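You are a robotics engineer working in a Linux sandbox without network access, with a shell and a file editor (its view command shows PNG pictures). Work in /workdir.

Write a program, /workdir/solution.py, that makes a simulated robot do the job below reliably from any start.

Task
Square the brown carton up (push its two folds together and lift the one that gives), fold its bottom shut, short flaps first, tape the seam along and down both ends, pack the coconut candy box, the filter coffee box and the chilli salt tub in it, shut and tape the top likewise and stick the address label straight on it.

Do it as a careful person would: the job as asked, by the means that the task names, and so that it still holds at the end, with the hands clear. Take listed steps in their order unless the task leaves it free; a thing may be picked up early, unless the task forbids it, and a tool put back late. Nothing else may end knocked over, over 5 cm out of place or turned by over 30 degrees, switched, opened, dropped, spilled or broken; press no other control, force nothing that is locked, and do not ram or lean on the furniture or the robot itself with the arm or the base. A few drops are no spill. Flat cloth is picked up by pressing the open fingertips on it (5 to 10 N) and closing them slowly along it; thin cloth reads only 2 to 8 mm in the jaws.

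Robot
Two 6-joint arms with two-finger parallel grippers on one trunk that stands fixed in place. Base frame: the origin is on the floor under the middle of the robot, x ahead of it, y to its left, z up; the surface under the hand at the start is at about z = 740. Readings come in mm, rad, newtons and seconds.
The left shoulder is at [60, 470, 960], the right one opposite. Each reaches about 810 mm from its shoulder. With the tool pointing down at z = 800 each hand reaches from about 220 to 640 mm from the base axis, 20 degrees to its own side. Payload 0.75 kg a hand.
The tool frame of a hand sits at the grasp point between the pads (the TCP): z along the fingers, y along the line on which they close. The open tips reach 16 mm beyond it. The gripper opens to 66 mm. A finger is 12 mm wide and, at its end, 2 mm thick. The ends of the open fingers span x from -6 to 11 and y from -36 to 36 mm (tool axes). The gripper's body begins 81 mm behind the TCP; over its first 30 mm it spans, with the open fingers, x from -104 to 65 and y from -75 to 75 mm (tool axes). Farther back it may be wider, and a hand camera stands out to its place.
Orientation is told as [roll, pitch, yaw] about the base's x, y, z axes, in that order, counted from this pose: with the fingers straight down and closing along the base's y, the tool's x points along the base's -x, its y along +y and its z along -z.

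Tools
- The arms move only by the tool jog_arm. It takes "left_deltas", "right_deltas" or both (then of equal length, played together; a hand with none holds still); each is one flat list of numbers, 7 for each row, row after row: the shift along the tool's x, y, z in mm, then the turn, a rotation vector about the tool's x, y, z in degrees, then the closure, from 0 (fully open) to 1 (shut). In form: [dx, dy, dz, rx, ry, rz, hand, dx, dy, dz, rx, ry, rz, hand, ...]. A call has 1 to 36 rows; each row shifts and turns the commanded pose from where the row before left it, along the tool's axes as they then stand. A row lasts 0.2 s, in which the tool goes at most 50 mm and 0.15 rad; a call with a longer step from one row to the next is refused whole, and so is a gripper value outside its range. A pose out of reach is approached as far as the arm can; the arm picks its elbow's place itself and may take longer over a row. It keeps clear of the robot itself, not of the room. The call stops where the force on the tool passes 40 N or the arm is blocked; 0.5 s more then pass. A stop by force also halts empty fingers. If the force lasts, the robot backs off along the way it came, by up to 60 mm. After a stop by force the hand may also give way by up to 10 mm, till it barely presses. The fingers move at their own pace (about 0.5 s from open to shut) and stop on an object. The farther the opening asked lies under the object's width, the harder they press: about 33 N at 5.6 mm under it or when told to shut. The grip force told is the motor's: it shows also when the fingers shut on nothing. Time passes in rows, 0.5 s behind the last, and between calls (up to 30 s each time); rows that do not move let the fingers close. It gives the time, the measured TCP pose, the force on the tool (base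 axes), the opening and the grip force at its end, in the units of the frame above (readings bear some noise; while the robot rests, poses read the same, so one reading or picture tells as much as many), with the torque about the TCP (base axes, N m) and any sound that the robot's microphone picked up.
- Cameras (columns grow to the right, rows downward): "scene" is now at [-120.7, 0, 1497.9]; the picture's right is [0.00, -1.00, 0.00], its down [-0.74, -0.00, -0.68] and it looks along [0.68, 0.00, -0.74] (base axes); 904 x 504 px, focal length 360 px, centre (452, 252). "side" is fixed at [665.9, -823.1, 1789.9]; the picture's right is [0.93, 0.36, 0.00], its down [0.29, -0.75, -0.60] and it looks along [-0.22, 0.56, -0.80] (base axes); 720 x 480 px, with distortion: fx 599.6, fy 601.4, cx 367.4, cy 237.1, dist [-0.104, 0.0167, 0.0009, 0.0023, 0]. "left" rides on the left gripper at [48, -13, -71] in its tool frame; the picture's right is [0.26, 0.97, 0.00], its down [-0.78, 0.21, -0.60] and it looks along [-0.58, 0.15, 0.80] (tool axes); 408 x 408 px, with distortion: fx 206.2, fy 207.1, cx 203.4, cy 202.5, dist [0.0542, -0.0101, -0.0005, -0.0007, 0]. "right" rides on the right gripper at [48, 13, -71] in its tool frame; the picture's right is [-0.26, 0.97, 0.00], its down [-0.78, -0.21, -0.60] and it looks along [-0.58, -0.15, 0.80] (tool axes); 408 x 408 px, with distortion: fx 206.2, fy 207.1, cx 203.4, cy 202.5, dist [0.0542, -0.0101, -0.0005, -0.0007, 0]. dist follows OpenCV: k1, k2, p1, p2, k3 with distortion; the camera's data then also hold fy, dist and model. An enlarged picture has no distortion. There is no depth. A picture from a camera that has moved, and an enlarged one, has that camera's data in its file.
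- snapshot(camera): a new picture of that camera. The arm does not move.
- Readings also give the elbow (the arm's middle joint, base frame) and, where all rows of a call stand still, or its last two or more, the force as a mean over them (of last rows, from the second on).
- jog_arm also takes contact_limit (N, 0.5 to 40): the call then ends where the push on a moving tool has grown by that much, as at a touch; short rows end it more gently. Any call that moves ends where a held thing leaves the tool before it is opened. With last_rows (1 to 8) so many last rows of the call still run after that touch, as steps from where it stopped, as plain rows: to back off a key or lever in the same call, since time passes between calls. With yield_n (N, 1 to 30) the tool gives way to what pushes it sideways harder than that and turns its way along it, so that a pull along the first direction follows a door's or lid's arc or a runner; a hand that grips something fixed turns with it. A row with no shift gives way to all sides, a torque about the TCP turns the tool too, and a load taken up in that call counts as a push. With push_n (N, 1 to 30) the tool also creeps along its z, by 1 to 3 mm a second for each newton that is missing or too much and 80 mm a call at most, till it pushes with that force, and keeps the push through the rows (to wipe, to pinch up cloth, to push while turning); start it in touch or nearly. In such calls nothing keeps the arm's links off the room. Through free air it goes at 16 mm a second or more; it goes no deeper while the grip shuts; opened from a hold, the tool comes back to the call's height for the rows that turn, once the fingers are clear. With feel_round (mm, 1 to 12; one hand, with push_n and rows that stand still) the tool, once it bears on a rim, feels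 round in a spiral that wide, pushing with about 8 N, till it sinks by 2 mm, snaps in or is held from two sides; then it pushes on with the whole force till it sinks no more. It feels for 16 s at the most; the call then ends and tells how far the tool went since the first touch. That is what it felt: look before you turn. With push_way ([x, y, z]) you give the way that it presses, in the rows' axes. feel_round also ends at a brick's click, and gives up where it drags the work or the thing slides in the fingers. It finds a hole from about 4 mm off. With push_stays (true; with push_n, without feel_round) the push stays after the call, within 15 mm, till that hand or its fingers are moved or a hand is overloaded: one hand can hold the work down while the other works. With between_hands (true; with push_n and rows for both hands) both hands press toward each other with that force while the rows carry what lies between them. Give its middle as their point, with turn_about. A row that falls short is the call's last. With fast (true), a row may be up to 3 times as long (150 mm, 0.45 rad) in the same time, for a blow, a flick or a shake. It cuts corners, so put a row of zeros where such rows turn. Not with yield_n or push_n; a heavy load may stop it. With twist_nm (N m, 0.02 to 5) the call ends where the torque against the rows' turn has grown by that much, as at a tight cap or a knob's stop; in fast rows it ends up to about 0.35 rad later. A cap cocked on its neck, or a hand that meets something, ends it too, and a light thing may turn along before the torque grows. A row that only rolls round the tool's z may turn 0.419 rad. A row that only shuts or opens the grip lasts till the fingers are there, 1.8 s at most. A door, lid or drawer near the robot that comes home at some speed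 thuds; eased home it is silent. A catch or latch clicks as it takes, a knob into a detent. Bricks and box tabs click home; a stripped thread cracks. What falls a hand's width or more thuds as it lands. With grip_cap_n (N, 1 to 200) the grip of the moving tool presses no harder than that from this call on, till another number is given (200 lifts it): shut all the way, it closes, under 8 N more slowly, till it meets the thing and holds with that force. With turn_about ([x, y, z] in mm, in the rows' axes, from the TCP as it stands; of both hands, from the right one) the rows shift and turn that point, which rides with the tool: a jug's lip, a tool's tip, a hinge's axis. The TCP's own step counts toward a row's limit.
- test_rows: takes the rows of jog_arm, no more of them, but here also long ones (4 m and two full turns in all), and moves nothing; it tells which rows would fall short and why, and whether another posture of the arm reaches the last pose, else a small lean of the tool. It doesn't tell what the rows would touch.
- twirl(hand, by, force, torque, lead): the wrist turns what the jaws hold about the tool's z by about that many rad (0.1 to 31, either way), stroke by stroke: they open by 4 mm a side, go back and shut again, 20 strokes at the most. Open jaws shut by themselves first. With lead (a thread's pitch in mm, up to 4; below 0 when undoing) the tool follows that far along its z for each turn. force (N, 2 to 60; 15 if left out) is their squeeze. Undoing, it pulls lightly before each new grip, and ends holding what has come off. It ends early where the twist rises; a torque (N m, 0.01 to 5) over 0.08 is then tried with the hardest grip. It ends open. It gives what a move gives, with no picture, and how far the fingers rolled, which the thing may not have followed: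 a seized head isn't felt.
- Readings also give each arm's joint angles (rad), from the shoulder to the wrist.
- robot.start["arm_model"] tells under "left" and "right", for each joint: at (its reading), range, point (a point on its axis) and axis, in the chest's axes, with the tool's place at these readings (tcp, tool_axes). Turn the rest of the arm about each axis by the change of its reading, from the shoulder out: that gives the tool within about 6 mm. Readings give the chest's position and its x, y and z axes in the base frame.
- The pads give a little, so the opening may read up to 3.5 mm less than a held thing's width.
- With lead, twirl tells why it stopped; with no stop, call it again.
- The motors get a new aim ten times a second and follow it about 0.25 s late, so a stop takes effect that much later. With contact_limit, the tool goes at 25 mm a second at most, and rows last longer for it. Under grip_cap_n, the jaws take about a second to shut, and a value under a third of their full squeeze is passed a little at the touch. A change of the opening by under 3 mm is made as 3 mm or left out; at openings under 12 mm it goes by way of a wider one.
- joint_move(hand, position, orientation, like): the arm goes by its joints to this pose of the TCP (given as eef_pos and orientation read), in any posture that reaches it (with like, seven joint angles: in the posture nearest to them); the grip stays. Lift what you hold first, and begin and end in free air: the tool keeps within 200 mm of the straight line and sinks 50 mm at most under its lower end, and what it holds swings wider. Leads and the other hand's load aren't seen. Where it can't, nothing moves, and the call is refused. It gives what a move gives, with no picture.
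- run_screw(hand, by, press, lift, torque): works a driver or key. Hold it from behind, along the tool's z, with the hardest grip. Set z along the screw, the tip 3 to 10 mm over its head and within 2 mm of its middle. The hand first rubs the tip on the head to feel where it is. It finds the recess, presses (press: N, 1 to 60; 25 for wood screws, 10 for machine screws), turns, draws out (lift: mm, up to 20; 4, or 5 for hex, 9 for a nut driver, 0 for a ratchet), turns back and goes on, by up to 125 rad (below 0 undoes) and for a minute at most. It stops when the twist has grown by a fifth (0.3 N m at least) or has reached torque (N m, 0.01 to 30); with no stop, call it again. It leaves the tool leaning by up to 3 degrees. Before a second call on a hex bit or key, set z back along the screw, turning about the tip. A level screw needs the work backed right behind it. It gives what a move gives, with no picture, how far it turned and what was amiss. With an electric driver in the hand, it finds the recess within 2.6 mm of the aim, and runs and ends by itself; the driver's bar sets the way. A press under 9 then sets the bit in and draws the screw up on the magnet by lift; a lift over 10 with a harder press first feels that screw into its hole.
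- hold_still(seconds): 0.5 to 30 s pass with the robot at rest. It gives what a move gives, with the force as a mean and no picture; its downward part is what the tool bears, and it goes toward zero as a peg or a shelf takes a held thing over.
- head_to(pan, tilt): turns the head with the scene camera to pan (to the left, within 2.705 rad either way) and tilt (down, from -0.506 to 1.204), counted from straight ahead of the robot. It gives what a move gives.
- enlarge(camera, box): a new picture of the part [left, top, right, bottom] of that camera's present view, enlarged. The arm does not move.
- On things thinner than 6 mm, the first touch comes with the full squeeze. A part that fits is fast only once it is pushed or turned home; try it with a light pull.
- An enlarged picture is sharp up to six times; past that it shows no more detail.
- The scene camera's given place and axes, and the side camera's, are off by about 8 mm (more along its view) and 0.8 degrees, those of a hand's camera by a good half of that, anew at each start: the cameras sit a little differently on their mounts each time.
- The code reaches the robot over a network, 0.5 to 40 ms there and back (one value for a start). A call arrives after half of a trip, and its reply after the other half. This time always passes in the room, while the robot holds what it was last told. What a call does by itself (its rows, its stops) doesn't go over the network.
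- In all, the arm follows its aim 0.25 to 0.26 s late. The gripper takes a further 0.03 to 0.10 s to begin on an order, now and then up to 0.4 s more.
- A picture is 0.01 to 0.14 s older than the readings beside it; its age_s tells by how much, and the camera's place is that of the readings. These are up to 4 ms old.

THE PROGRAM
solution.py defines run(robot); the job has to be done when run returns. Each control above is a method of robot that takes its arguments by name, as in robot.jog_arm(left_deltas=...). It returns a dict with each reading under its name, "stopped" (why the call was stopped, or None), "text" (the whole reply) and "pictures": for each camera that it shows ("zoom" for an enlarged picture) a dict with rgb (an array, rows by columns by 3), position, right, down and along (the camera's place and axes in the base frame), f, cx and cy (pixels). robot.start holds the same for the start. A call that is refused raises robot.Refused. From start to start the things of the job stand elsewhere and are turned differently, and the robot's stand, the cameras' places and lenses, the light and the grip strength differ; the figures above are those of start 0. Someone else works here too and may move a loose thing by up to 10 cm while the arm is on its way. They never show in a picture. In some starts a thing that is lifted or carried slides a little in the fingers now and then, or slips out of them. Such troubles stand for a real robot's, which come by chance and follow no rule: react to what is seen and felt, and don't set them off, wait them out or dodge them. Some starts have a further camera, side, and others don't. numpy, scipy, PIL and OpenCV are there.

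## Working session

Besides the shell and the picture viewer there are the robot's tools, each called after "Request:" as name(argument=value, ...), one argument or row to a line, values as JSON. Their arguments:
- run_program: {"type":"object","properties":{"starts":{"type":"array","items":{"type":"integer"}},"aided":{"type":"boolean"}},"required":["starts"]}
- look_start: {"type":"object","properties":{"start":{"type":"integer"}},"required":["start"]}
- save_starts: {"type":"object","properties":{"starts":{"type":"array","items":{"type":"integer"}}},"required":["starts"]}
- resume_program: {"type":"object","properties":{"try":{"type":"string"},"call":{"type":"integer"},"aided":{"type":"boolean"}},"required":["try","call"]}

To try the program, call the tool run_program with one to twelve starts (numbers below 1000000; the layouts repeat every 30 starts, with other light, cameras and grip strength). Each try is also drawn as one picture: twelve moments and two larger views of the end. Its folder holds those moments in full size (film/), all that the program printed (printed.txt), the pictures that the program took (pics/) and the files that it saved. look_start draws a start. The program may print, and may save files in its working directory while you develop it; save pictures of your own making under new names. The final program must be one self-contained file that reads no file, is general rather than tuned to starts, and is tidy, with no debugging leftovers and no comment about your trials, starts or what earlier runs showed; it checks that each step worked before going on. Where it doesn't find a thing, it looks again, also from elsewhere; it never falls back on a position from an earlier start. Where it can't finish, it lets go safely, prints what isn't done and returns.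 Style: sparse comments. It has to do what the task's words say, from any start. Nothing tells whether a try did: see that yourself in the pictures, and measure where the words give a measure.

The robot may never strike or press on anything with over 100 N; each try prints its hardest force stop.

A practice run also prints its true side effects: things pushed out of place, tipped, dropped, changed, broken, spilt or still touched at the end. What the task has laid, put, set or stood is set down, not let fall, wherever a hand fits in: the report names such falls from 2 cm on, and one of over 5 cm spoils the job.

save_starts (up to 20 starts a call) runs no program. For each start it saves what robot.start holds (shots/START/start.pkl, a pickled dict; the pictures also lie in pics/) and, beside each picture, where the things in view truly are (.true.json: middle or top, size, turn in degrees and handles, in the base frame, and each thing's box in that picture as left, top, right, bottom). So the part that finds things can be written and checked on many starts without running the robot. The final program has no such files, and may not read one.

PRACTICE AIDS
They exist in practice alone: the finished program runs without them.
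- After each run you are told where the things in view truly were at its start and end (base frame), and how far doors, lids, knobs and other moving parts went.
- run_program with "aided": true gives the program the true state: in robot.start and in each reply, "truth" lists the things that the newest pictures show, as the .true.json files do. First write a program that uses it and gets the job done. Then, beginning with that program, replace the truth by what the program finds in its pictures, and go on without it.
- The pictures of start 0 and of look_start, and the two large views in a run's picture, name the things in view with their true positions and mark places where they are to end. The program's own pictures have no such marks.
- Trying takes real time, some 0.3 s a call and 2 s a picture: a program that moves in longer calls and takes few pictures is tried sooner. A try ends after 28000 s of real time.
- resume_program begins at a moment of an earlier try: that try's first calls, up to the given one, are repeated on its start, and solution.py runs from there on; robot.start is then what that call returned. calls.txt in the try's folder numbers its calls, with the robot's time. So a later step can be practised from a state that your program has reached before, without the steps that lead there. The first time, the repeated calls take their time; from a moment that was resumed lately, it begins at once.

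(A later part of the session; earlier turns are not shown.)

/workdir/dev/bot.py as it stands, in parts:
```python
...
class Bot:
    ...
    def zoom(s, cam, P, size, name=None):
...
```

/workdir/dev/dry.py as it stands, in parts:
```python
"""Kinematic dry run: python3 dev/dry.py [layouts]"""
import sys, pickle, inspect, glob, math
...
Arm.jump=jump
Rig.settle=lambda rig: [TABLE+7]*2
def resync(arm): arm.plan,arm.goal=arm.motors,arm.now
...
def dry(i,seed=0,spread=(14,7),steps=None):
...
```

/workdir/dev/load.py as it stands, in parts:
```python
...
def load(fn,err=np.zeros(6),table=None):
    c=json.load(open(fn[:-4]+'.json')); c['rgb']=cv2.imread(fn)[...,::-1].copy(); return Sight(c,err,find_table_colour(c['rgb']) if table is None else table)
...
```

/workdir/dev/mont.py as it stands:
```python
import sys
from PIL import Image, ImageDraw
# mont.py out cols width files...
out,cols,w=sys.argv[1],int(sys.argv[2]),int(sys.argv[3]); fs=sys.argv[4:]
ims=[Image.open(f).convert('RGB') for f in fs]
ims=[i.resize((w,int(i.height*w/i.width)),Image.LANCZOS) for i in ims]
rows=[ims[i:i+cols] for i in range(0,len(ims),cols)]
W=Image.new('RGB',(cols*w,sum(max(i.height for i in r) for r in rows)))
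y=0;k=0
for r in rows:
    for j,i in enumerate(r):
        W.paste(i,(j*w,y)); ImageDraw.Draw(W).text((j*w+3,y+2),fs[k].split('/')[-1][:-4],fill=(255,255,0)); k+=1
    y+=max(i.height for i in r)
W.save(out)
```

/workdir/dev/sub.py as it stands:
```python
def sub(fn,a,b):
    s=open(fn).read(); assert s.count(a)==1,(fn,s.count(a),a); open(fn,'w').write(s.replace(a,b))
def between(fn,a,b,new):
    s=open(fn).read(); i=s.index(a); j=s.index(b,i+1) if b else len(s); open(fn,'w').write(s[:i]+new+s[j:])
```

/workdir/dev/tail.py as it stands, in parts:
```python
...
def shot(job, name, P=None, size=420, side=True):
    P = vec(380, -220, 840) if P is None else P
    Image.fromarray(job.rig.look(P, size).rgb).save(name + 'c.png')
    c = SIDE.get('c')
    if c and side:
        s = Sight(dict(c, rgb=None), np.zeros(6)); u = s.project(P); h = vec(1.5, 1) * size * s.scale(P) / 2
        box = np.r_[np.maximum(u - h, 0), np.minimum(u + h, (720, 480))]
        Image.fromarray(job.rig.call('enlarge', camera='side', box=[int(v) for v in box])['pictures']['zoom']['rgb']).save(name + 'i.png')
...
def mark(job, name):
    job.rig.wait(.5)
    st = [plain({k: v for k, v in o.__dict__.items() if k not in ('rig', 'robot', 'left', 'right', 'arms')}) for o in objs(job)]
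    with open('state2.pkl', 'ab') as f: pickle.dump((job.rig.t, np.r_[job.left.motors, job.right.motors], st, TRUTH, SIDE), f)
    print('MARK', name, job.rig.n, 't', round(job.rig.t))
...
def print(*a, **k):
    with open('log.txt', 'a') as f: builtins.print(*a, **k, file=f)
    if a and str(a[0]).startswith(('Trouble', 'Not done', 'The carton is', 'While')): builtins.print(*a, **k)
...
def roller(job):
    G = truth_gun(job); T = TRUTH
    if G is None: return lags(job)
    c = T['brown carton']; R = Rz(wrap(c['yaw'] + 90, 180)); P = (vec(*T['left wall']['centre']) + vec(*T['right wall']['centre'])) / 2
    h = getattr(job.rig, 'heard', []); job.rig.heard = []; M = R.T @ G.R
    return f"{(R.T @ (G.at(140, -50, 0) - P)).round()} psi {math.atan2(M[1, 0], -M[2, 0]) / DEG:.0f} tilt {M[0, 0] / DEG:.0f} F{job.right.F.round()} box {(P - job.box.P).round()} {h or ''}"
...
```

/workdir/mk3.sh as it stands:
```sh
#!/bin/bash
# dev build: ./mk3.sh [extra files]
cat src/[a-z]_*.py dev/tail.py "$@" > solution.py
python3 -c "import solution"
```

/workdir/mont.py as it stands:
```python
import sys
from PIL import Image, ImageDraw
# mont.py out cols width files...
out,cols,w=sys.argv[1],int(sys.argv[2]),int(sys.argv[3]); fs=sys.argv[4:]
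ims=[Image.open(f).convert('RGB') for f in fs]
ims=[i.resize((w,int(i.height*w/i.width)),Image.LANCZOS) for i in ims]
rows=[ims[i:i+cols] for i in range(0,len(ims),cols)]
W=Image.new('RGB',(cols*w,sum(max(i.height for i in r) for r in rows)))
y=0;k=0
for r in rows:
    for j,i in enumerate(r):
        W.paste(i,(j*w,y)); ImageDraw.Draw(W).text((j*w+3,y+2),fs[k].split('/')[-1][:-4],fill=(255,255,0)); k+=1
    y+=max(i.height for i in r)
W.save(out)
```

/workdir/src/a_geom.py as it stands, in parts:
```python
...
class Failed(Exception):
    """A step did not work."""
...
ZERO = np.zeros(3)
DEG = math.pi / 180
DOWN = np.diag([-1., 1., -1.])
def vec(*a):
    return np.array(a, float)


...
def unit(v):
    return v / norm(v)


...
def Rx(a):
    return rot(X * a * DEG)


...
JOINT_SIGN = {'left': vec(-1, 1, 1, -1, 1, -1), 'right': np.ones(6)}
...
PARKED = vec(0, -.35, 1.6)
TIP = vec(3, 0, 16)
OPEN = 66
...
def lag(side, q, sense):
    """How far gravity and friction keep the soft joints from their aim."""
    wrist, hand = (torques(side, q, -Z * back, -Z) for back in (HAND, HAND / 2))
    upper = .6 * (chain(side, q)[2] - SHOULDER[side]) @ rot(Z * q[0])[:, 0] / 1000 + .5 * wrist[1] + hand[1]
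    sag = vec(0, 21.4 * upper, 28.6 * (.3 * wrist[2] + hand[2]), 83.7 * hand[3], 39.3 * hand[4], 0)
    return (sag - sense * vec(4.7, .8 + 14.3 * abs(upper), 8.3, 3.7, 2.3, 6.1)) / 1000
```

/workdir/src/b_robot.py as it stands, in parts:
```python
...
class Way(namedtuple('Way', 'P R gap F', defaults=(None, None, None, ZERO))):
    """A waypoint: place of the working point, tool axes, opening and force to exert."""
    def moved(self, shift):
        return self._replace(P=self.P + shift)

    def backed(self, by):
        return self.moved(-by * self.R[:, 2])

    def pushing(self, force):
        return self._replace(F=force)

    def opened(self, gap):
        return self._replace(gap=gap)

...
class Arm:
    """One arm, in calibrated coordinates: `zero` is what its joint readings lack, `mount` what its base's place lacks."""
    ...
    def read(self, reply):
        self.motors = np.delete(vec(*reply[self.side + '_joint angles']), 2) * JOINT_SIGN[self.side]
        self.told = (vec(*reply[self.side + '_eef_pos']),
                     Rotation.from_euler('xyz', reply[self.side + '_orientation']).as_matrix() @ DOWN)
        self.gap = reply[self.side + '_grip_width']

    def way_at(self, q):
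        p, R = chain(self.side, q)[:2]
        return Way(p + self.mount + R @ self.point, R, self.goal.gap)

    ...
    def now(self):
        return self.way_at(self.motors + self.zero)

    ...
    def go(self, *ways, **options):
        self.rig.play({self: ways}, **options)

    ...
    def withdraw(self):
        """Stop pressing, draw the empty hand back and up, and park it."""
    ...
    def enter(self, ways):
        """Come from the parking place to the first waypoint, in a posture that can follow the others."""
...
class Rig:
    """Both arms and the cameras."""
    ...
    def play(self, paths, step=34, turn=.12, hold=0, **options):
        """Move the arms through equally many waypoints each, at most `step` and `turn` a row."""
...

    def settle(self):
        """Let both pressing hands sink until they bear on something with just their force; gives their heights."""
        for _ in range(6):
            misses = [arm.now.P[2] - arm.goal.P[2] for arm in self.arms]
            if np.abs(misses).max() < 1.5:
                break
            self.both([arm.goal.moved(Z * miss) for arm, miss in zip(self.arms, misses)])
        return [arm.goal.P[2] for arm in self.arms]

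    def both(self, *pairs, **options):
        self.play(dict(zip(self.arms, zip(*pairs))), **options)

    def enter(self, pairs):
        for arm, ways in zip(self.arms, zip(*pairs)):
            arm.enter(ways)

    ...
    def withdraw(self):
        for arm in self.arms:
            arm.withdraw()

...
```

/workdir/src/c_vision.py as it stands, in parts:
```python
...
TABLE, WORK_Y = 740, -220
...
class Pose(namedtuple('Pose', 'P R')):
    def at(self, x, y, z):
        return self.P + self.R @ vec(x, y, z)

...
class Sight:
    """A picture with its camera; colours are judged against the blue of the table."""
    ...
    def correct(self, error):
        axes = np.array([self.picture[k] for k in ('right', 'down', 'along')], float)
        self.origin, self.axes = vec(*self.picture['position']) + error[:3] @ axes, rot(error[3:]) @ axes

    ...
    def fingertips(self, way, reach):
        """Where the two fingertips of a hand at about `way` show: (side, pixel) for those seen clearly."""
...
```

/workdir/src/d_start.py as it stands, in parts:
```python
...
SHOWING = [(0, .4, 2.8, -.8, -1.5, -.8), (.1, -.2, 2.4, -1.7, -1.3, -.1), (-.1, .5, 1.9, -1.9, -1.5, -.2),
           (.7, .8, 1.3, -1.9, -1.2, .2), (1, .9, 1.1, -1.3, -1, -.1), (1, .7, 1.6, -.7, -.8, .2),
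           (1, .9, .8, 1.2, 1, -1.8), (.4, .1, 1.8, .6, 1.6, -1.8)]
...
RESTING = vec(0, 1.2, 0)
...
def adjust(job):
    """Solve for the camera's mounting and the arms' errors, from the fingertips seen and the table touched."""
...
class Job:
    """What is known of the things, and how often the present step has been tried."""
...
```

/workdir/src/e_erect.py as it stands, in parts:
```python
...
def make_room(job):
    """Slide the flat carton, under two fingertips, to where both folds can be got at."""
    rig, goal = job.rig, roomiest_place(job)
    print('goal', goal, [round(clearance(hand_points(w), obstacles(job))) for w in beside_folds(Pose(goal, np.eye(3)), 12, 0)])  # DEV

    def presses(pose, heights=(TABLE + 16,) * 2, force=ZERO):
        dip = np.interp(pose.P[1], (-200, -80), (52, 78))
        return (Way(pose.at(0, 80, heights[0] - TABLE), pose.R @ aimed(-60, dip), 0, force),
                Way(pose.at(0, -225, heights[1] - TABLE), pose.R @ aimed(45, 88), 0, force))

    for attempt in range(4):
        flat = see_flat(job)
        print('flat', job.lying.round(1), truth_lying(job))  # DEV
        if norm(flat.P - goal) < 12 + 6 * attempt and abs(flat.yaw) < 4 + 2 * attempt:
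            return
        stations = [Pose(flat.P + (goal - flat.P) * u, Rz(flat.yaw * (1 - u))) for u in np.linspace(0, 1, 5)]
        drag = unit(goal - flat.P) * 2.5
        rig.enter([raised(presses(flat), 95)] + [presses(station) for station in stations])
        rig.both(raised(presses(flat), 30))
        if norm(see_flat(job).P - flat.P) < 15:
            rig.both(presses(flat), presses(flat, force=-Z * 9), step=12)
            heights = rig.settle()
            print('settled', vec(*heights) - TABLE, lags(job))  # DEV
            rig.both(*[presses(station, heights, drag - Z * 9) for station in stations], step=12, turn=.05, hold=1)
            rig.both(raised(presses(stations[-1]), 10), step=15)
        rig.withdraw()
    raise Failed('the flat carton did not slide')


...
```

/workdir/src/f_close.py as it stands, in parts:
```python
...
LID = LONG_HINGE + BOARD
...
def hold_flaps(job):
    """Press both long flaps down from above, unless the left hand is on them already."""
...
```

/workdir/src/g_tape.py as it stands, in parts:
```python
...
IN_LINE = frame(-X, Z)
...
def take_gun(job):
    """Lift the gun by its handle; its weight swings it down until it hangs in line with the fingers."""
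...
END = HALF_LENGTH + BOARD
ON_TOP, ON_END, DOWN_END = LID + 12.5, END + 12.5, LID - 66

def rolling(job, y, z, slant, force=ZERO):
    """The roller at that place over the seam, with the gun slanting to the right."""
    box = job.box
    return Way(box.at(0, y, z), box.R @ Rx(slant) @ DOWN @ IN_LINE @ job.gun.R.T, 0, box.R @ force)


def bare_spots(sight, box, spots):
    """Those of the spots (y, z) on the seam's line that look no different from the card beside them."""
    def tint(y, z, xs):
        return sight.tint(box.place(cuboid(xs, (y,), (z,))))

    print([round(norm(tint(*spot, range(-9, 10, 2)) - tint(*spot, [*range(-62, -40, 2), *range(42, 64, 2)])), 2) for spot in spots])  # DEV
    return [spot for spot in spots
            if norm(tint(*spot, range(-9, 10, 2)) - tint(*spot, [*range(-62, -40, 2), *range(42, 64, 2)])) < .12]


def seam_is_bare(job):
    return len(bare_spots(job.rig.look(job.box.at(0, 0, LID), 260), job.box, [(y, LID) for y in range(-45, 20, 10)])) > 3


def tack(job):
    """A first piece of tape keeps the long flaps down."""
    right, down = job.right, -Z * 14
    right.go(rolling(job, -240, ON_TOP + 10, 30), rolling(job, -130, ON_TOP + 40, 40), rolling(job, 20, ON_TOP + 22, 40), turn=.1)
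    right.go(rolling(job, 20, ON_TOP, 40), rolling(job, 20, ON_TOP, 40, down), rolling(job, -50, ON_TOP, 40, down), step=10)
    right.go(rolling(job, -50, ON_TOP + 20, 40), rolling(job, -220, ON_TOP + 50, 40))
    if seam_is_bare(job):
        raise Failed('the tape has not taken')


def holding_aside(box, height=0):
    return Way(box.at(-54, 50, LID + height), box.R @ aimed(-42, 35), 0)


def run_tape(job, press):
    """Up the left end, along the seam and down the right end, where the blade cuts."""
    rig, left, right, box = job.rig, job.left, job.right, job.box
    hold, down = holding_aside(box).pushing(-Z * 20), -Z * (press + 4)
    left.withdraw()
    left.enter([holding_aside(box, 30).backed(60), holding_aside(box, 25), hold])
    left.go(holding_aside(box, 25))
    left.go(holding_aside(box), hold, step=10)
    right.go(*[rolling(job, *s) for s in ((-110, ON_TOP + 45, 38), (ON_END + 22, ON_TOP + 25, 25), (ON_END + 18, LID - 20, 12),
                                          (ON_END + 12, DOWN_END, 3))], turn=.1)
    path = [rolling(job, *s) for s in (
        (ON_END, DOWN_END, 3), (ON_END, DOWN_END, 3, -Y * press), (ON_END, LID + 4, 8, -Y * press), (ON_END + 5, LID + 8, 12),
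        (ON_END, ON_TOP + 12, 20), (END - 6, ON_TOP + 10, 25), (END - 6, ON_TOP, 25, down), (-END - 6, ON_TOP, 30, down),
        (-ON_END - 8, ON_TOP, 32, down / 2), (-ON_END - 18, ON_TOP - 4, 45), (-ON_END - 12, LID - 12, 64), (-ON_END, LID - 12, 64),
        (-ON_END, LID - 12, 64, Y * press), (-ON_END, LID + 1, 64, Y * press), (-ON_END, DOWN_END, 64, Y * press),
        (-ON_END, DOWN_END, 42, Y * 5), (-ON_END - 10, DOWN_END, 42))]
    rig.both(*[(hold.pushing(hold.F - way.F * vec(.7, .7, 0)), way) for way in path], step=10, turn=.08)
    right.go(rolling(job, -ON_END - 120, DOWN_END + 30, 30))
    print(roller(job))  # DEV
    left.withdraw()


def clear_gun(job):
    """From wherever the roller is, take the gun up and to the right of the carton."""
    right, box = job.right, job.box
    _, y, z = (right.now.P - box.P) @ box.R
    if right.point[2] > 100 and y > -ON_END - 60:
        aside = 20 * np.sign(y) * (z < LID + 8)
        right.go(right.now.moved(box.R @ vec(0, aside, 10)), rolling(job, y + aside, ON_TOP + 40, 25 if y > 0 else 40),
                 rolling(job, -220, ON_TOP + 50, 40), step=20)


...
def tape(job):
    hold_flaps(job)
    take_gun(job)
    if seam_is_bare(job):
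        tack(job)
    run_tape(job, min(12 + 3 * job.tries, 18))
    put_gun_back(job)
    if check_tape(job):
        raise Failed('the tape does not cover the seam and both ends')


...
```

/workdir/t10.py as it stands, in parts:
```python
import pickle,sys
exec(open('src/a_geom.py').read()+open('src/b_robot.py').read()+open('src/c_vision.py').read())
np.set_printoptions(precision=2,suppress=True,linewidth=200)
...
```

```bash
cd /workdir; cat > /tmp/p.py <<'E'
import sys; sys.path.insert(0,'dev')
from sub import *
between('src/b_robot.py','    def settle(self):','    def both(','''    def settle(self, *arms):
        """Let the pressing hands go on until they bear on something with just their force."""
        for _ in range(6):
            misses = [unit(arm.goal.F) * ((arm.now.P - arm.goal.P) @ unit(arm.goal.F)) for arm in arms]
            if max(map(norm, misses)) < 1.5:
                break
            self.play({arm: [arm.goal.moved(miss)] for arm, miss in zip(arms, misses)})

''')
sub('src/e_erect.py',"""            heights = rig.settle()
""","""            rig.settle(*rig.arms)
            heights = [arm.goal.P[2] for arm in rig.arms]
""")
between('src/g_tape.py','def rolling(','def bare_spots','''def rolling(job, y, z, slant):
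    """The roller at that place over the seam, with the gun slanting to the right."""
    box = job.box
    return Way(box.at(0, y, z), box.R @ Rx(slant) @ DOWN @ IN_LINE @ job.gun.R.T, 0)


def hover(job, *stations):
    job.right.go(*[rolling(job, *station) for station in stations], turn=.1)


def stroke(job, push, *stations):
    """Set the roller on at the first station with just that force, and roll it through the others."""
    rig, left, right = job.rig, job.left, job.right
    push, ways = job.box.R @ push, [rolling(job, *station) for station in stations]
    hold = left.goal
    braced = hold.pushing(hold.F - push * vec(.7, .7, 0))
    trace(job, 'hover')  # DEV
    right.go(ways[0], step=12)
    rig.both((braced, ways[0].pushing(push)), step=5)
    rig.settle(right)
    trace(job, 'on')  # DEV
    miss = right.goal.P - ways[0].P
    for way in ways[1:]: rig.both((braced, way.moved(miss).pushing(push)), step=10, turn=.08); trace(job, 'at')  # DEV
    rig.both(*[(braced, way.moved(miss).pushing(push)) for way in ways[1:]], step=10, turn=.08) if 0 else 0
    rig.both((hold, ways[-1].moved(-10 * unit(push))), step=12)


''')
between('src/g_tape.py','def tack(','def holding_aside','''def tack(job):
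    """A first piece of tape keeps the long flaps down."""
    hover(job, (-240, ON_TOP + 10, 30), (-130, ON_TOP + 40, 40), (0, ON_TOP + 18, 40))
    shot(job, 'hov', job.box.at(0, -30, LID + 40), 300, False)  # DEV
    stroke(job, -Z * 8, (0, ON_TOP, 40), (-70, ON_TOP, 40))
    hover(job, (-220, ON_TOP + 50, 40))
    if seam_is_bare(job):
        raise Failed('the tape has not taken')


''')
between('src/g_tape.py','def run_tape(','def clear_gun','''def run_tape(job):
    """Up the left end, along the seam and down the right end, where the blade cuts."""
    rig, left, right, box = job.rig, job.left, job.right, job.box
    hold = holding_aside(box).pushing(-Z * 20)
    left.withdraw()
    left.enter([holding_aside(box, 30).backed(60), holding_aside(box, 25), hold])
    left.go(holding_aside(box, 25))
    left.go(holding_aside(box), hold, step=10)
    rig.settle(left)
    hover(job, (-110, ON_TOP + 45, 38), (ON_END + 22, ON_TOP + 25, 25), (ON_END + 18, LID - 20, 12), (ON_END + 12, DOWN_END, 3))
    stroke(job, -Y * 6, (ON_END - 5, DOWN_END, 3), (ON_END - 5, LID - 20, 5), (ON_END - 5, LID + 8, 8))
    hover(job, (ON_END + 5, ON_TOP + 20, 15), (60, ON_TOP + 18, 25))
    stroke(job, -Z * 8, (60, ON_TOP, 25), (82, ON_TOP, 25), (0, ON_TOP, 27), (-80, ON_TOP, 30), (-END - 32, ON_TOP, 30))
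    hover(job, (-ON_END - 40, ON_TOP + 5, 45), (-ON_END - 20, LID - 30, 64))
    stroke(job, Y * 7, (-ON_END, LID - 30, 64), (-ON_END, LID, 64), (-ON_END, LID - 30, 64), (-ON_END, DOWN_END, 64), (-ON_END, DOWN_END, 42))
    right.go(rolling(job, -ON_END - 120, DOWN_END + 30, 30))
    trace(job, 'off')  # DEV
    left.withdraw()


''')
sub('src/g_tape.py',"""    hold_flaps(job)
    take_gun(job)
    if seam_is_bare(job):
        tack(job)
    run_tape(job, min(12 + 3 * job.tries, 18))
""","""    hold_flaps(job)
    if not job.gun: take_gun(job); mark(job, 'gun')  # DEV
    take_gun(job) if 0 else 0
    if seam_is_bare(job):
        tack(job)
    run_tape(job)
""")
sub('dev/dry.py',"Rig.settle=lambda rig: [TABLE+7]*2","Rig.settle=lambda *a: 0")
E
python3 /tmp/p.py
cat >> dev/tail.py <<'E'
def trace(job, what):
    r = job.right; b = job.box
    print(what, 'aim', ((r.goal.P - b.P) @ b.R).round(), 'lag', ((r.now.P - r.goal.P) @ b.R).round(), f'w{r.gap:.0f}', 'true', roller(job))
E
echo 'LAST = 5; TRIES = 1' > dev/l5.py; ./mk3.sh dev/l5.py
```

```text
(no output)
```

Request:
resume_program(
  try="076_start27",
  call=208,
  aided=true,
)

```text
start 27: the program ran to its end; ended at 390 s after 107 calls; force stops 0; side effects: none; picture: runs/081_start27/film.png
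truly, at the start (base frame, mm): brown carton middle [351.0, -158.0, 742.0], turned -84.0 degrees; coconut candy box middle [317.0, 57.0, 757.0], turned -12.0 degrees; brown carton inside top [307.0, -163.0, 823.0], turned -84.0 degrees; filter coffee box middle [333.0, 348.0, 760.0], turned -7.0 degrees; chilli salt tub middle [297.0, 253.0, 763.0], turned -5.0 degrees; address label middle [457.0, 79.0, 815.0], turned -91.0 degrees; brown carton left wall middle [348.0, -128.0, 748.0], turned to 2.0 degrees (shut 90.0, open 0.0); brown carton back wall middle [368.0, -317.0, 751.0], turned to 178.0 degrees (shut 90.0, open 0.0); brown carton front top flap middle [442.0, -148.0, 742.0], turned to 0.0 degrees (shut 90.0, open 0.0); brown carton left top flap middle [435.0, -119.0, 748.0], turned to 0.0 degrees (shut 90.0, open 0.0); brown carton left bottom flap middle [261.0, -138.0, 748.0], turned to 0.0 degrees (shut 90.0, open 0.0); brown carton front bottom flap middle [260.0, -168.0, 742.0], turned to 0.0 degrees (shut 90.0, open 0.0); brown carton back top flap middle [459.0, -307.0, 751.0], turned to 0.0 degrees (shut 90.0, open 0.0); brown carton back bottom flap middle [278.0, -327.0, 751.0], turned to 0.0 degrees (shut 90.0, open 0.0); brown carton right wall middle [372.0, -347.0, 745.0], turned to 2.0 degrees (shut 90.0, open 0.0); brown carton right top flap middle [459.0, -337.0, 745.0], turned to -0.0 degrees (shut 90.0, open 0.0)
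truly, at the end (base frame, mm): brown carton middle [304.0, -215.0, 871.0], turned -77.0 degrees; coconut candy box middle [317.0, 57.0, 757.0], turned -12.0 degrees; brown carton inside top [384.0, -197.0, 916.0], turned -77.0 degrees; filter coffee box middle [333.0, 348.0, 760.0], turned -7.0 degrees; chilli salt tub middle [297.0, 253.0, 763.0], turned -5.0 degrees; address label middle [457.0, 79.0, 815.0], turned -91.0 degrees; brown carton left wall middle [360.0, -89.0, 871.0], turned to 88.8 degrees (shut 90.0, open 0.0); brown carton left bottom flap middle [368.0, -129.0, 918.0], turned to 90.0 degrees (shut 90.0, open 0.0); brown carton right wall middle [410.0, -307.0, 871.0], turned to 88.8 degrees (shut 90.0, open 0.0); brown carton right bottom flap middle [401.0, -268.0, 915.0], turned to 94.6 degrees (shut 90.0, open 0.0); brown carton left top flap middle [360.0, -89.0, 784.0], turned to 0.0 degrees (shut 90.0, open 0.0); brown carton back bottom flap middle [425.0, -191.0, 922.0], turned to 90.2 degrees (shut 90.0, open 0.0); brown carton front bottom flap middle [344.0, -206.0, 922.0], turned to 90.3 degrees (shut 90.0, open 0.0); brown carton right top flap middle [409.0, -308.0, 784.0], turned to -0.0 degrees (shut 90.0, open 0.0); brown carton back wall middle [465.0, -182.0, 871.0], turned to 91.2 degrees (shut 90.0, open 0.0); label feeder middle [483.0, 79.0, 777.0], turned -91.0 degrees
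truly, parts that move: brown carton left wall turns from 90 (shut) to 0 (open) degrees: 2 at the start, 2 to 88.8 on the way, 88.8 at the end; brown carton back wall turns from 90 (shut) to 0 (open) degrees: 178 at the start, 91.2 to 178 on the way, 91.2 at the end; brown carton front top flap turns from 90 (shut) to 0 (open) degrees: 0 at the start, -0.6 to 1.5 on the way, 0.4 at the end; brown carton left top flap turns from 90 (shut) to 0 (open) degrees: 0 at the start, 0 to 0 on the way, 0 at the end; brown carton left bottom flap turns from 90 (shut) to 0 (open) degrees: 0 at the start, 0 to 90 on the way, 90 at the end; brown carton front bottom flap turns from 90 (shut) to 0 (open) degrees: 0 at the start, 0 to 90.3 on the way, 90.3 at the end; brown carton back top flap turns from 90 (shut) to 0 (open) degrees: 0 at the start, 0 to 1.9 on the way, 1.4 at the end; brown carton back bottom flap turns from 90 (shut) to 0 (open) degrees: 0 at the start, 0 to 90.3 on the way, 90.2 at the end
```

```bash
cd /workdir; cut -c1-200 $(ls -d runs/* | tail -1)/log.txt
```

```text
RESTORED ../076_start27/state2.pkl 0.012 267.9 267.5
held gun [-29.5 0.8 -7.8] 0.93 [-118.9 -36.4 201.9] | true roller in tool [-121.1 -36.2 201.6] turn [-0.2 -29.4 1.3]
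held gun [17 9 -9.2] 0.96 [59.2 -36.9 229.2] | true roller in tool [54.1 -38.1 229.8] turn [0 17.3 -2.1]
MARK gun 225 t 290
[0.01, 0.01, 0.01, 0.02, 0.01, 0.01, 0.02]
hover aim [0 0 84] lag [1 2 2] w22 true [3 8 89] psi 41 tilt -0 F[9 0 2] box [2 -2 0] 
on aim [0 0 64] lag [1 -2 0] w22 true [3 4 66] psi 40 tilt 0 F[6 -1 9] box [2 -2 0] ['rip']
at aim [0 -70 64] lag [-1 2 -2] w22 true [2 -60 66] psi 41 tilt 0 F[-5 2 -2] box [2 -2 0] ['rip, rip']
[0.66, 0.65, 0.65, 0.65, 0.66, 0.64, 0.14]
hover aim [0 138 -12] lag [2 -1 0] w22 true [6 145 -13] psi 4 tilt 0 F[-7 -13 -12] box [2 -2 0] ['snap']
on aim [0 92 -12] lag [-3 -1 -2] w23 true [5 127 -17] psi 10 tilt -0 F[8 20 1] box [0 -3 0] 
at aim [0 92 34] lag [-2 -1 -1] w23 true [5 127 32] psi 12 tilt 0 F[-1 6 -11] box [0 -3 0] ['rip']
at aim [0 92 62] lag [6 -12 3] w23 true [15 116 65] psi 15 tilt 1 F[-1 3 -6] box [0 -3 0] ['rip']
hover aim [0 60 84] lag [4 0 1] w22 true [8 72 85] psi 27 tilt -0 F[8 5 3] box [0 -3 0] 
on aim [0 60 66] lag [1 0 0] w22 true [6 70 66] psi 26 tilt -0 F[5 5 7] box [0 -3 0] ['rip']
at aim [0 82 66] lag [4 -3 -1] w22 true [9 88 66] psi 26 tilt -0 F[-4 -6 -2] box [0 -3 0] ['rip']
at aim [0 0 66] lag [-1 3 -1] w22 true [3 12 66] psi 28 tilt -0 F[4 3 7] box [0 -3 0] ['rip, rip']
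at aim [0 -80 66] lag [-1 -1 0] w22 true [2 -71 66] psi 31 tilt -0 F[3 2 7] box [0 -3 0] ['rip, rip']
at aim [0 -145 66] lag [-6 -8 -11] w22 true [-5 -144 56] psi 30 tilt -1 F[-5 4 -10] box [0 -3 0] ['rip']
hover aim [0 -146 24] lag [1 2 3] w22 true [3 -136 29] psi 65 tilt 0 F[2 0 0] box [0 -3 0] 
on aim [0 -109 24] lag [1 0 6] w23 true [-20 -128 11] psi 59 tilt 7 F[5 -16 -5] box [10 10 0] ['rip']
at aim [0 -109 54] lag [-1 3 4] w23 true [-29 -127 39] psi 59 tilt 9 F[1 -7 -10] box [14 14 0] 
at aim [0 -109 24] lag [1 5 10] w23 true [-35 -127 15] psi 60 tilt 11 F[3 -10 0] box [16 18 0] 
at aim [0 -109 -12] lag [1 5 8] w23 true [-37 -128 -23] psi 59 tilt 10 F[2 -8 1] box [16 18 0] 
at aim [0 -109 -12] lag [5 7 12] w23 true [-34 -133 -12] psi 38 tilt 9 F[1 -12 -4] box [18 19 0] ['snap']
off aim [0 -246 18] lag [1 4 0] w23 true [-68 -272 10] psi 24 tilt 5 F[-6 6 -9] box [18 19 0] 
laid l [5 -3 -10] F[5 0 4] w0 r [3 -1 3] F[2 -2 2] w22 [555 -531 771]
back [0.9106 -1.741 0] 0.0
box [383.5 -199 12.8] 0.98 0.96 | true [385 -198 871] 13.0 tilt 90 wall 88.8 bot [90, 90, 90, 95] top [1, 0, 0, 0]
[0.72, 0.69, 0.68, 0.66, 0.65, 0.65, 0.64, 0.65, 0.65, 0.66, 0.65, 0.65, 0.65, 0.64, 0.65, 0.66, 0.67]
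[0.56, 0.5, 0.34, 0.24]
[0.54, 0.49, 0.54, 0.55]
MARK tape 315 t 390
```

View /workdir/runs/081_start27/hovc.png

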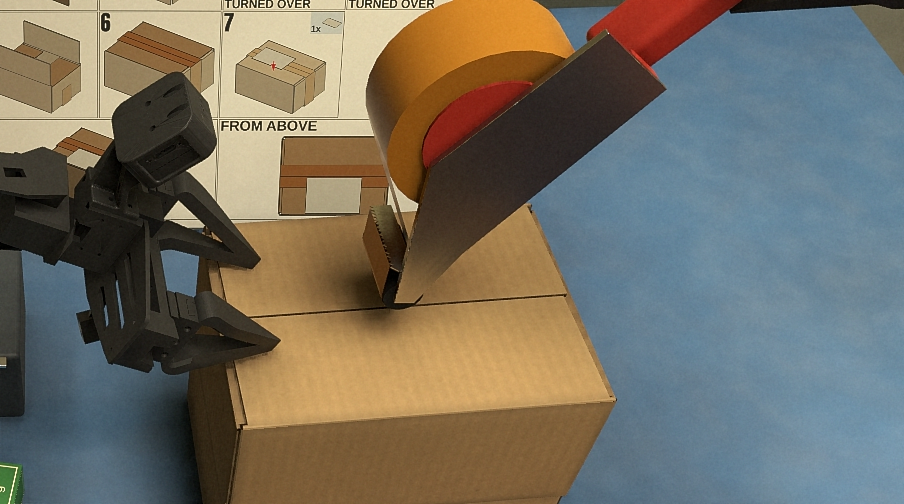

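```bash
cd /workdir; ls runs/076_start24/pics | tr '\n' ' '; cat runs/076_start24/log.txt | cut -c1-200; python3 mont.py v/a.png 4 370 $(ls runs/076_start24/pics/*zoom.png | head -16)
```

```text
000_left.json 000_left.png 000_right.json 000_right.png 000_scene.json 000_scene.png 000_side.json 000_side.png 004_scene.json 004_scene.png 008_zoom.json 008_zoom.png 010_zoom.json 010_zoom.png 012_zoom.json 012_zoom.png 014_zoom.json 014_zoom.png 017_zoom.json 017_zoom.png 019_zoom.json 019_zoom.png 021_zoom.json 021_zoom.png 024_zoom.json 024_zoom.png 030_zoom.json 030_zoom.png 032_zoom.json 032_zoom.png 035_zoom.json 035_zoom.png 037_zoom.json 037_zoom.png 039_zoom.json 039_zoom.png 041_zoom.json 041_zoom.png 044_zoom.json 044_zoom.png 046_zoom.json 046_zoom.png 050_scene.json 050_scene.png Trouble finding the things: the fingertips are not seen.
  FAILED call 42 t 49 l [0 0 -8] F[1 0 -1] w66 r [1 1 -11] F[0 1 -1] w66 | true [437 -171 746] 1.0 tilt 0 wall 2.0 bot [0, 0, 0, 0] top [0, 0, 0, -99] ['calibrate:828']
```

View /workdir/v/a.png

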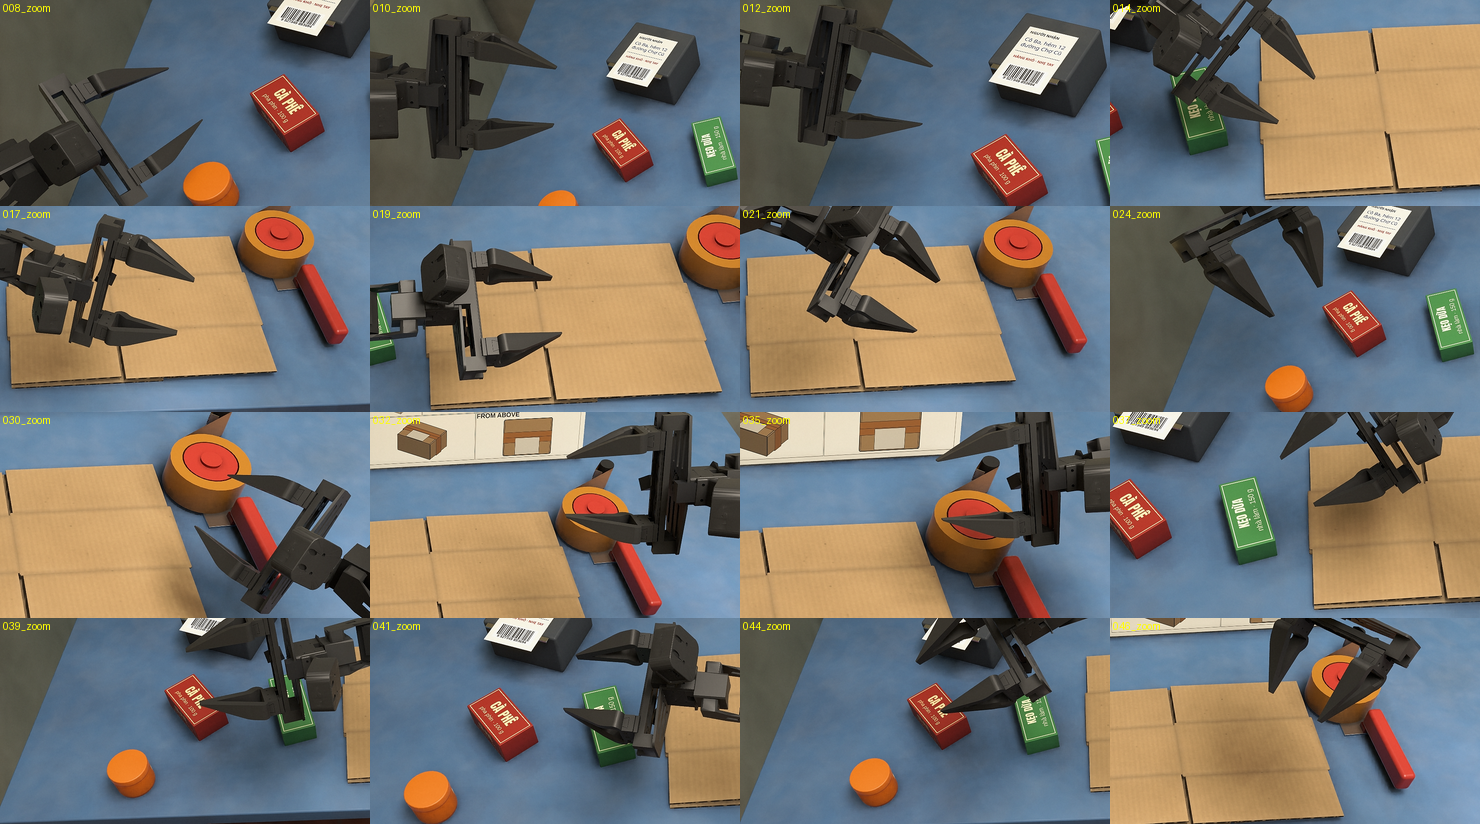

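```bash
cd /workdir; cat > /tmp/f.py <<'E'
import numpy as np, cv2, glob, sys
from PIL import Image
outs=[]
for run in sys.argv[1:]:
  for fn in sorted(glob.glob(f'runs/{run}/pics/*zoom.png'))[:16:3]:
    rgb=np.array(Image.open(fn).convert('RGB'))
    bright=cv2.GaussianBlur(rgb,(0,0),1).max(2).astype(np.float32)
    th=.62*min(np.percentile(bright,70),170)
    c=cv2.GaussianBlur(rgb,(0,0),1).astype(float); grey=(c.max(2)-c.min(2)<.18*c.max(2))&(bright<150)
    print(run,fn[-12:],round(th),np.percentile(bright[grey],[10,50,75,90,97]),np.percentile(bright,[30,50,70]))
    dark=1/(1+np.exp((bright-th)/6))
    Image.fromarray((dark*255).astype(np.uint8)).save(f'v/d{len(outs)}.png'); outs.append(f'v/d{len(outs)}.png')
E
python3 /tmp/f.py 076_start24 076_start27; python3 mont.py v/a.png 3 480 v/d[0-5].png; cat runs/076_start24/pics/008_zoom.json; sed -n 1,12p runs/076_start24/calls.txt; ls runs/076_start24; head -5 runs/076_start27/log.txt
```

```text
076_start24 008_zoom.png 82 [34. 76. 81. 85. 89.] [ 82. 115. 133.]
076_start24 014_zoom.png 105 [29. 51. 58. 69. 87.] [121. 166. 204.]
076_start24 021_zoom.png 105 [ 28.  70.  90. 107. 122.] [148. 165. 187.]
076_start24 032_zoom.png 105 [ 33.  58.  73.  96. 130.] [153. 172. 195.]
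076_start24 039_zoom.png 88 [39. 80. 85. 89. 93.] [ 93. 131. 142.]
076_start24 046_zoom.png 105 [ 31.  51.  66.  84. 131.] [161. 171. 185.]
076_start27 008_zoom.png 74 [34. 68. 76. 79. 98.] [ 80. 106. 120.]
076_start27 014_zoom.png 105 [ 23.  63.  75.  89. 135.] [115. 152. 199.]
076_start27 021_zoom.png 105 [ 24.  60.  86. 111. 139.] [133. 155. 195.]
076_start27 032_zoom.png 105 [ 31.  74.  91. 130. 141.] [153. 163. 188.]
076_start27 039_zoom.png 79 [ 32.  81.  89.  93. 111.] [ 89. 115. 128.]
076_start27 046_zoom.png 105 [ 24.   55.5  78.  134.  143. ] [154. 166. 186.]
{"position": [-123.1, -4.9, 1494.5], "right": [-0.0577, -0.9983, 0.0], "down": [-0.7619, 0.044, -0.6462], "along": [0.6451, -0.0373, -0.7632], "f": 1677.7, "cx": 1217.1, "cy": 178.8, "age_s": 0.028}1 1.6 s joint_move
2 3.3 s joint_move
3 4.6 s head_to
4 4.6 s snapshot
5 8.6 s joint_move
6 10.7 s joint_move
7 10.7 s enlarge
8 12.4 s joint_move
9 12.4 s enlarge
10 13.9 s joint_move
11 13.9 s enlarge
12 15.5 s joint_move
calls.txt
film
film.png
log.txt
pics
printed.txt
solution.py
q1.00 e1.00 good green [0.91 0.6] good card [0.92 0.75] good red [0.97 0.76] errors candy [-1.4 -0.5] 0.5 salt [-1.3 -0.8] 5.0 coffee [-1.5 -0.9] 0.0 tape [-2 -1.9] 0.0 label [-1.9 -0.7] -0.6 work [365 -220 740]
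edge 236.0
MARK survey 51 t 54
goal [335 -210 740] [21, 28]
q1.00 e1.00 flat [348.2 -159.2 6 2 0] | true [351.0, -158.0, 742.0] 6.0 tilt 0 wall 2.0
```

View /workdir/v/a.png

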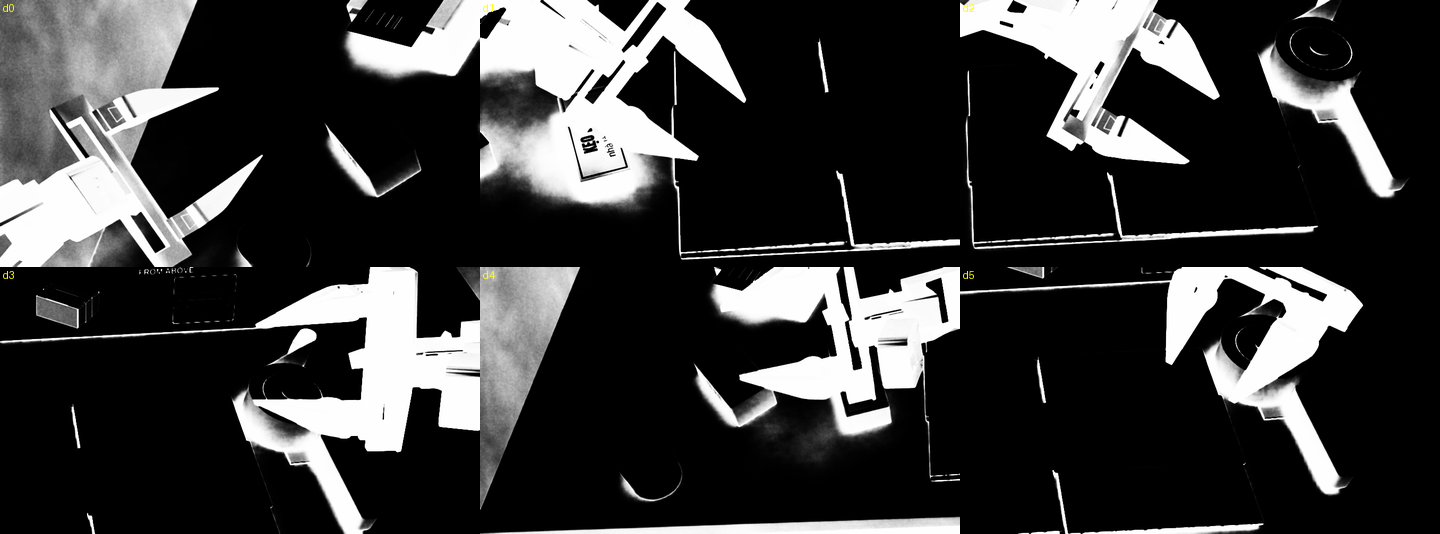

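```bash
cd /workdir; cat > dev/caltest.py <<'E'
import sys, glob, json
src=''.join(open(f).read() for f in sorted(glob.glob('/workdir/src/[a-z]_*.py')))
exec('\n'.join(l if not l.endswith('# DEV') else '' for l in src.split('\n')))
from PIL import Image
np.set_printoptions(linewidth=200,suppress=True)
def test(run,reaches):
    rig=Rig.__new__(Rig); rig.arms=[]; rig.camera_error=np.zeros(6); rig.wide=type('D',(),{'correct':lambda *a:0})()
    for side in('left','right'):
        a=Arm.__new__(Arm); a.rig,a.side,a.zero,a.mount,a.point=rig,side,np.zeros(6),ZERO,TIP; a.goal=Way(gap=OPEN); a.plan=np.r_[PARKED,RESTING]; rig.arms.append(a)
    rig.left,rig.right=rig.arms; job=Job(rig)
    fs=sorted(glob.glob(f'/workdir/runs/{run}/pics/*zoom.png'))[:16]; shots=[]
    for i,f in enumerate(fs):
        arm=rig.arms[i//8]; q=vec(*SHOWING[i%8])*JOINT_SIGN[arm.side]
        pic=json.load(open(f[:-3]+'json')); pic['rgb']=np.array(Image.open(f).convert('RGB'))
        shots.append((arm,q+lag(arm.side,q,np.zeros(6)),66,Sight(pic,np.zeros(6))))
    out=[]
    for reach in reaches:
        job.sightings=[]
        for arm,motors,gap,sight in shots:
            sight.correct(rig.camera_error)
            job.sightings+=[(arm.side,motors,gap,dict(sight.picture,rgb=None),*tip) for tip in sight.fingertips(arm.way_at(motors+arm.zero).opened(gap),reach)]
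        s=adjust(job); out.append(f"{[sum(x[0]==a.side for x in job.sightings) for a in rig.arms]} {s:.1f}")
    print(run,*out,rig.camera_error[:3].round(),*[(a.zero/DEG).round(1) for a in rig.arms])
for run in sys.argv[1:]:
    test(run,(45,15,6)); test(run,(80,30,12,6))
E
time python3 dev/caltest.py 076_start24 076_start27 076_start19 075_start0
```

```text
076_start24 [16, 6] 0.9 [16, 10] 0.8 [16, 10] 1.1 [ 2. -3. -2.] [ 0.  -0.5  0.3 -0.5 -1.3 -1.3] [-2.3 -0.  -1.3  6.  -0.2 -2.2]
076_start24 [16, 6] 0.9 [16, 10] 0.8 [16, 10] 0.9 [16, 10] 0.9 [ 2. -3. -1.] [ 0.  -0.5  0.3 -0.4 -1.3 -1.2] [-2.4  0.1 -1.2  5.9 -0.2 -2.4]
076_start27 [15, 14] 1.1 [15, 14] 1.0 [15, 14] 1.1 [-1. -2. -5.] [-0.6 -0.2 -0.1  0.3 -0.   0.3] [ 0.2 -0.5  0.2  0.4  0.8 -0.7]
076_start27 [15, 14] 1.1 [15, 14] 1.0 [15, 14] 1.1 [15, 14] 1.1 [-1. -1. -5.] [-0.6 -0.2 -0.2  0.4 -0.   0.1] [ 0.2 -0.4  0.2  0.5  0.8 -0.5]
076_start19 [8, 10] 0.7 [8, 11] 0.9 [7, 11] 0.9 [-11.   1.  -8.] [ 1.2 -0.1  0.2 -1.8  0.8  0.9] [-0.2 -0.1 -0.1  2.8 -0.1 -2.8]
076_start19 [8, 10] 0.7 [8, 11] 0.9 [7, 11] 0.8 [8, 11] 0.9 [-10.   1.  -9.] [ 1.2 -0.   0.1 -1.8  0.9  2.1] [-0.2 -0.1 -0.1  2.8 -0.2 -2.3]
075_start0 [13, 11] 0.8 [16, 13] 0.9 [16, 12] 0.8 [ 3. -6. -9.] [-0.1 -0.6 -0.  -4.2 -3.6 -1. ] [ 0.7 -0.7  0.9 -3.  -1.2 -4.8]
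075_start0 [13, 11] 0.8 [16, 13] 0.9 [16, 12] 0.8 [16, 13] 0.8 [ 2. -8. -9.] [-0.  -0.5 -0.2 -4.1 -3.6 -1.1] [ 0.7 -0.8  0.8 -2.8 -1.1 -3.5]
real	0m37.572s
user	0m36.763s
sys	0m0.546s
```

```bash
cd /workdir; sed -i 's/\[:16:3\]/[:8]/' /tmp/f.py; python3 /tmp/f.py 076_start19; python3 mont.py v/a.png 4 370 $(ls runs/076_start19/pics/*zoom.png | head -8) v/d[0-7].png
```

```text
076_start19 008_zoom.png 94 [ 51.  83.  99. 110. 130.] [115. 140. 152.]
076_start19 010_zoom.png 95 [ 40.  67. 101. 107. 130.] [110. 146. 153.]
076_start19 012_zoom.png 97 [ 39.  73. 104. 110. 129.] [108. 147. 156.]
076_start19 014_zoom.png 105 [ 46.  71.  91. 112. 143.] [150. 178. 230.]
076_start19 017_zoom.png 105 [ 56.  92. 116. 133. 145.] [153. 178. 214.]
076_start19 019_zoom.png 105 [ 43.  89. 113. 132. 145.] [152. 180. 226.]
076_start19 021_zoom.png 105 [ 44.  91. 115. 133. 144.] [153. 178. 223.]
076_start19 024_zoom.png 96 [ 54.  91. 104. 112. 135.] [123. 145. 155.]
```

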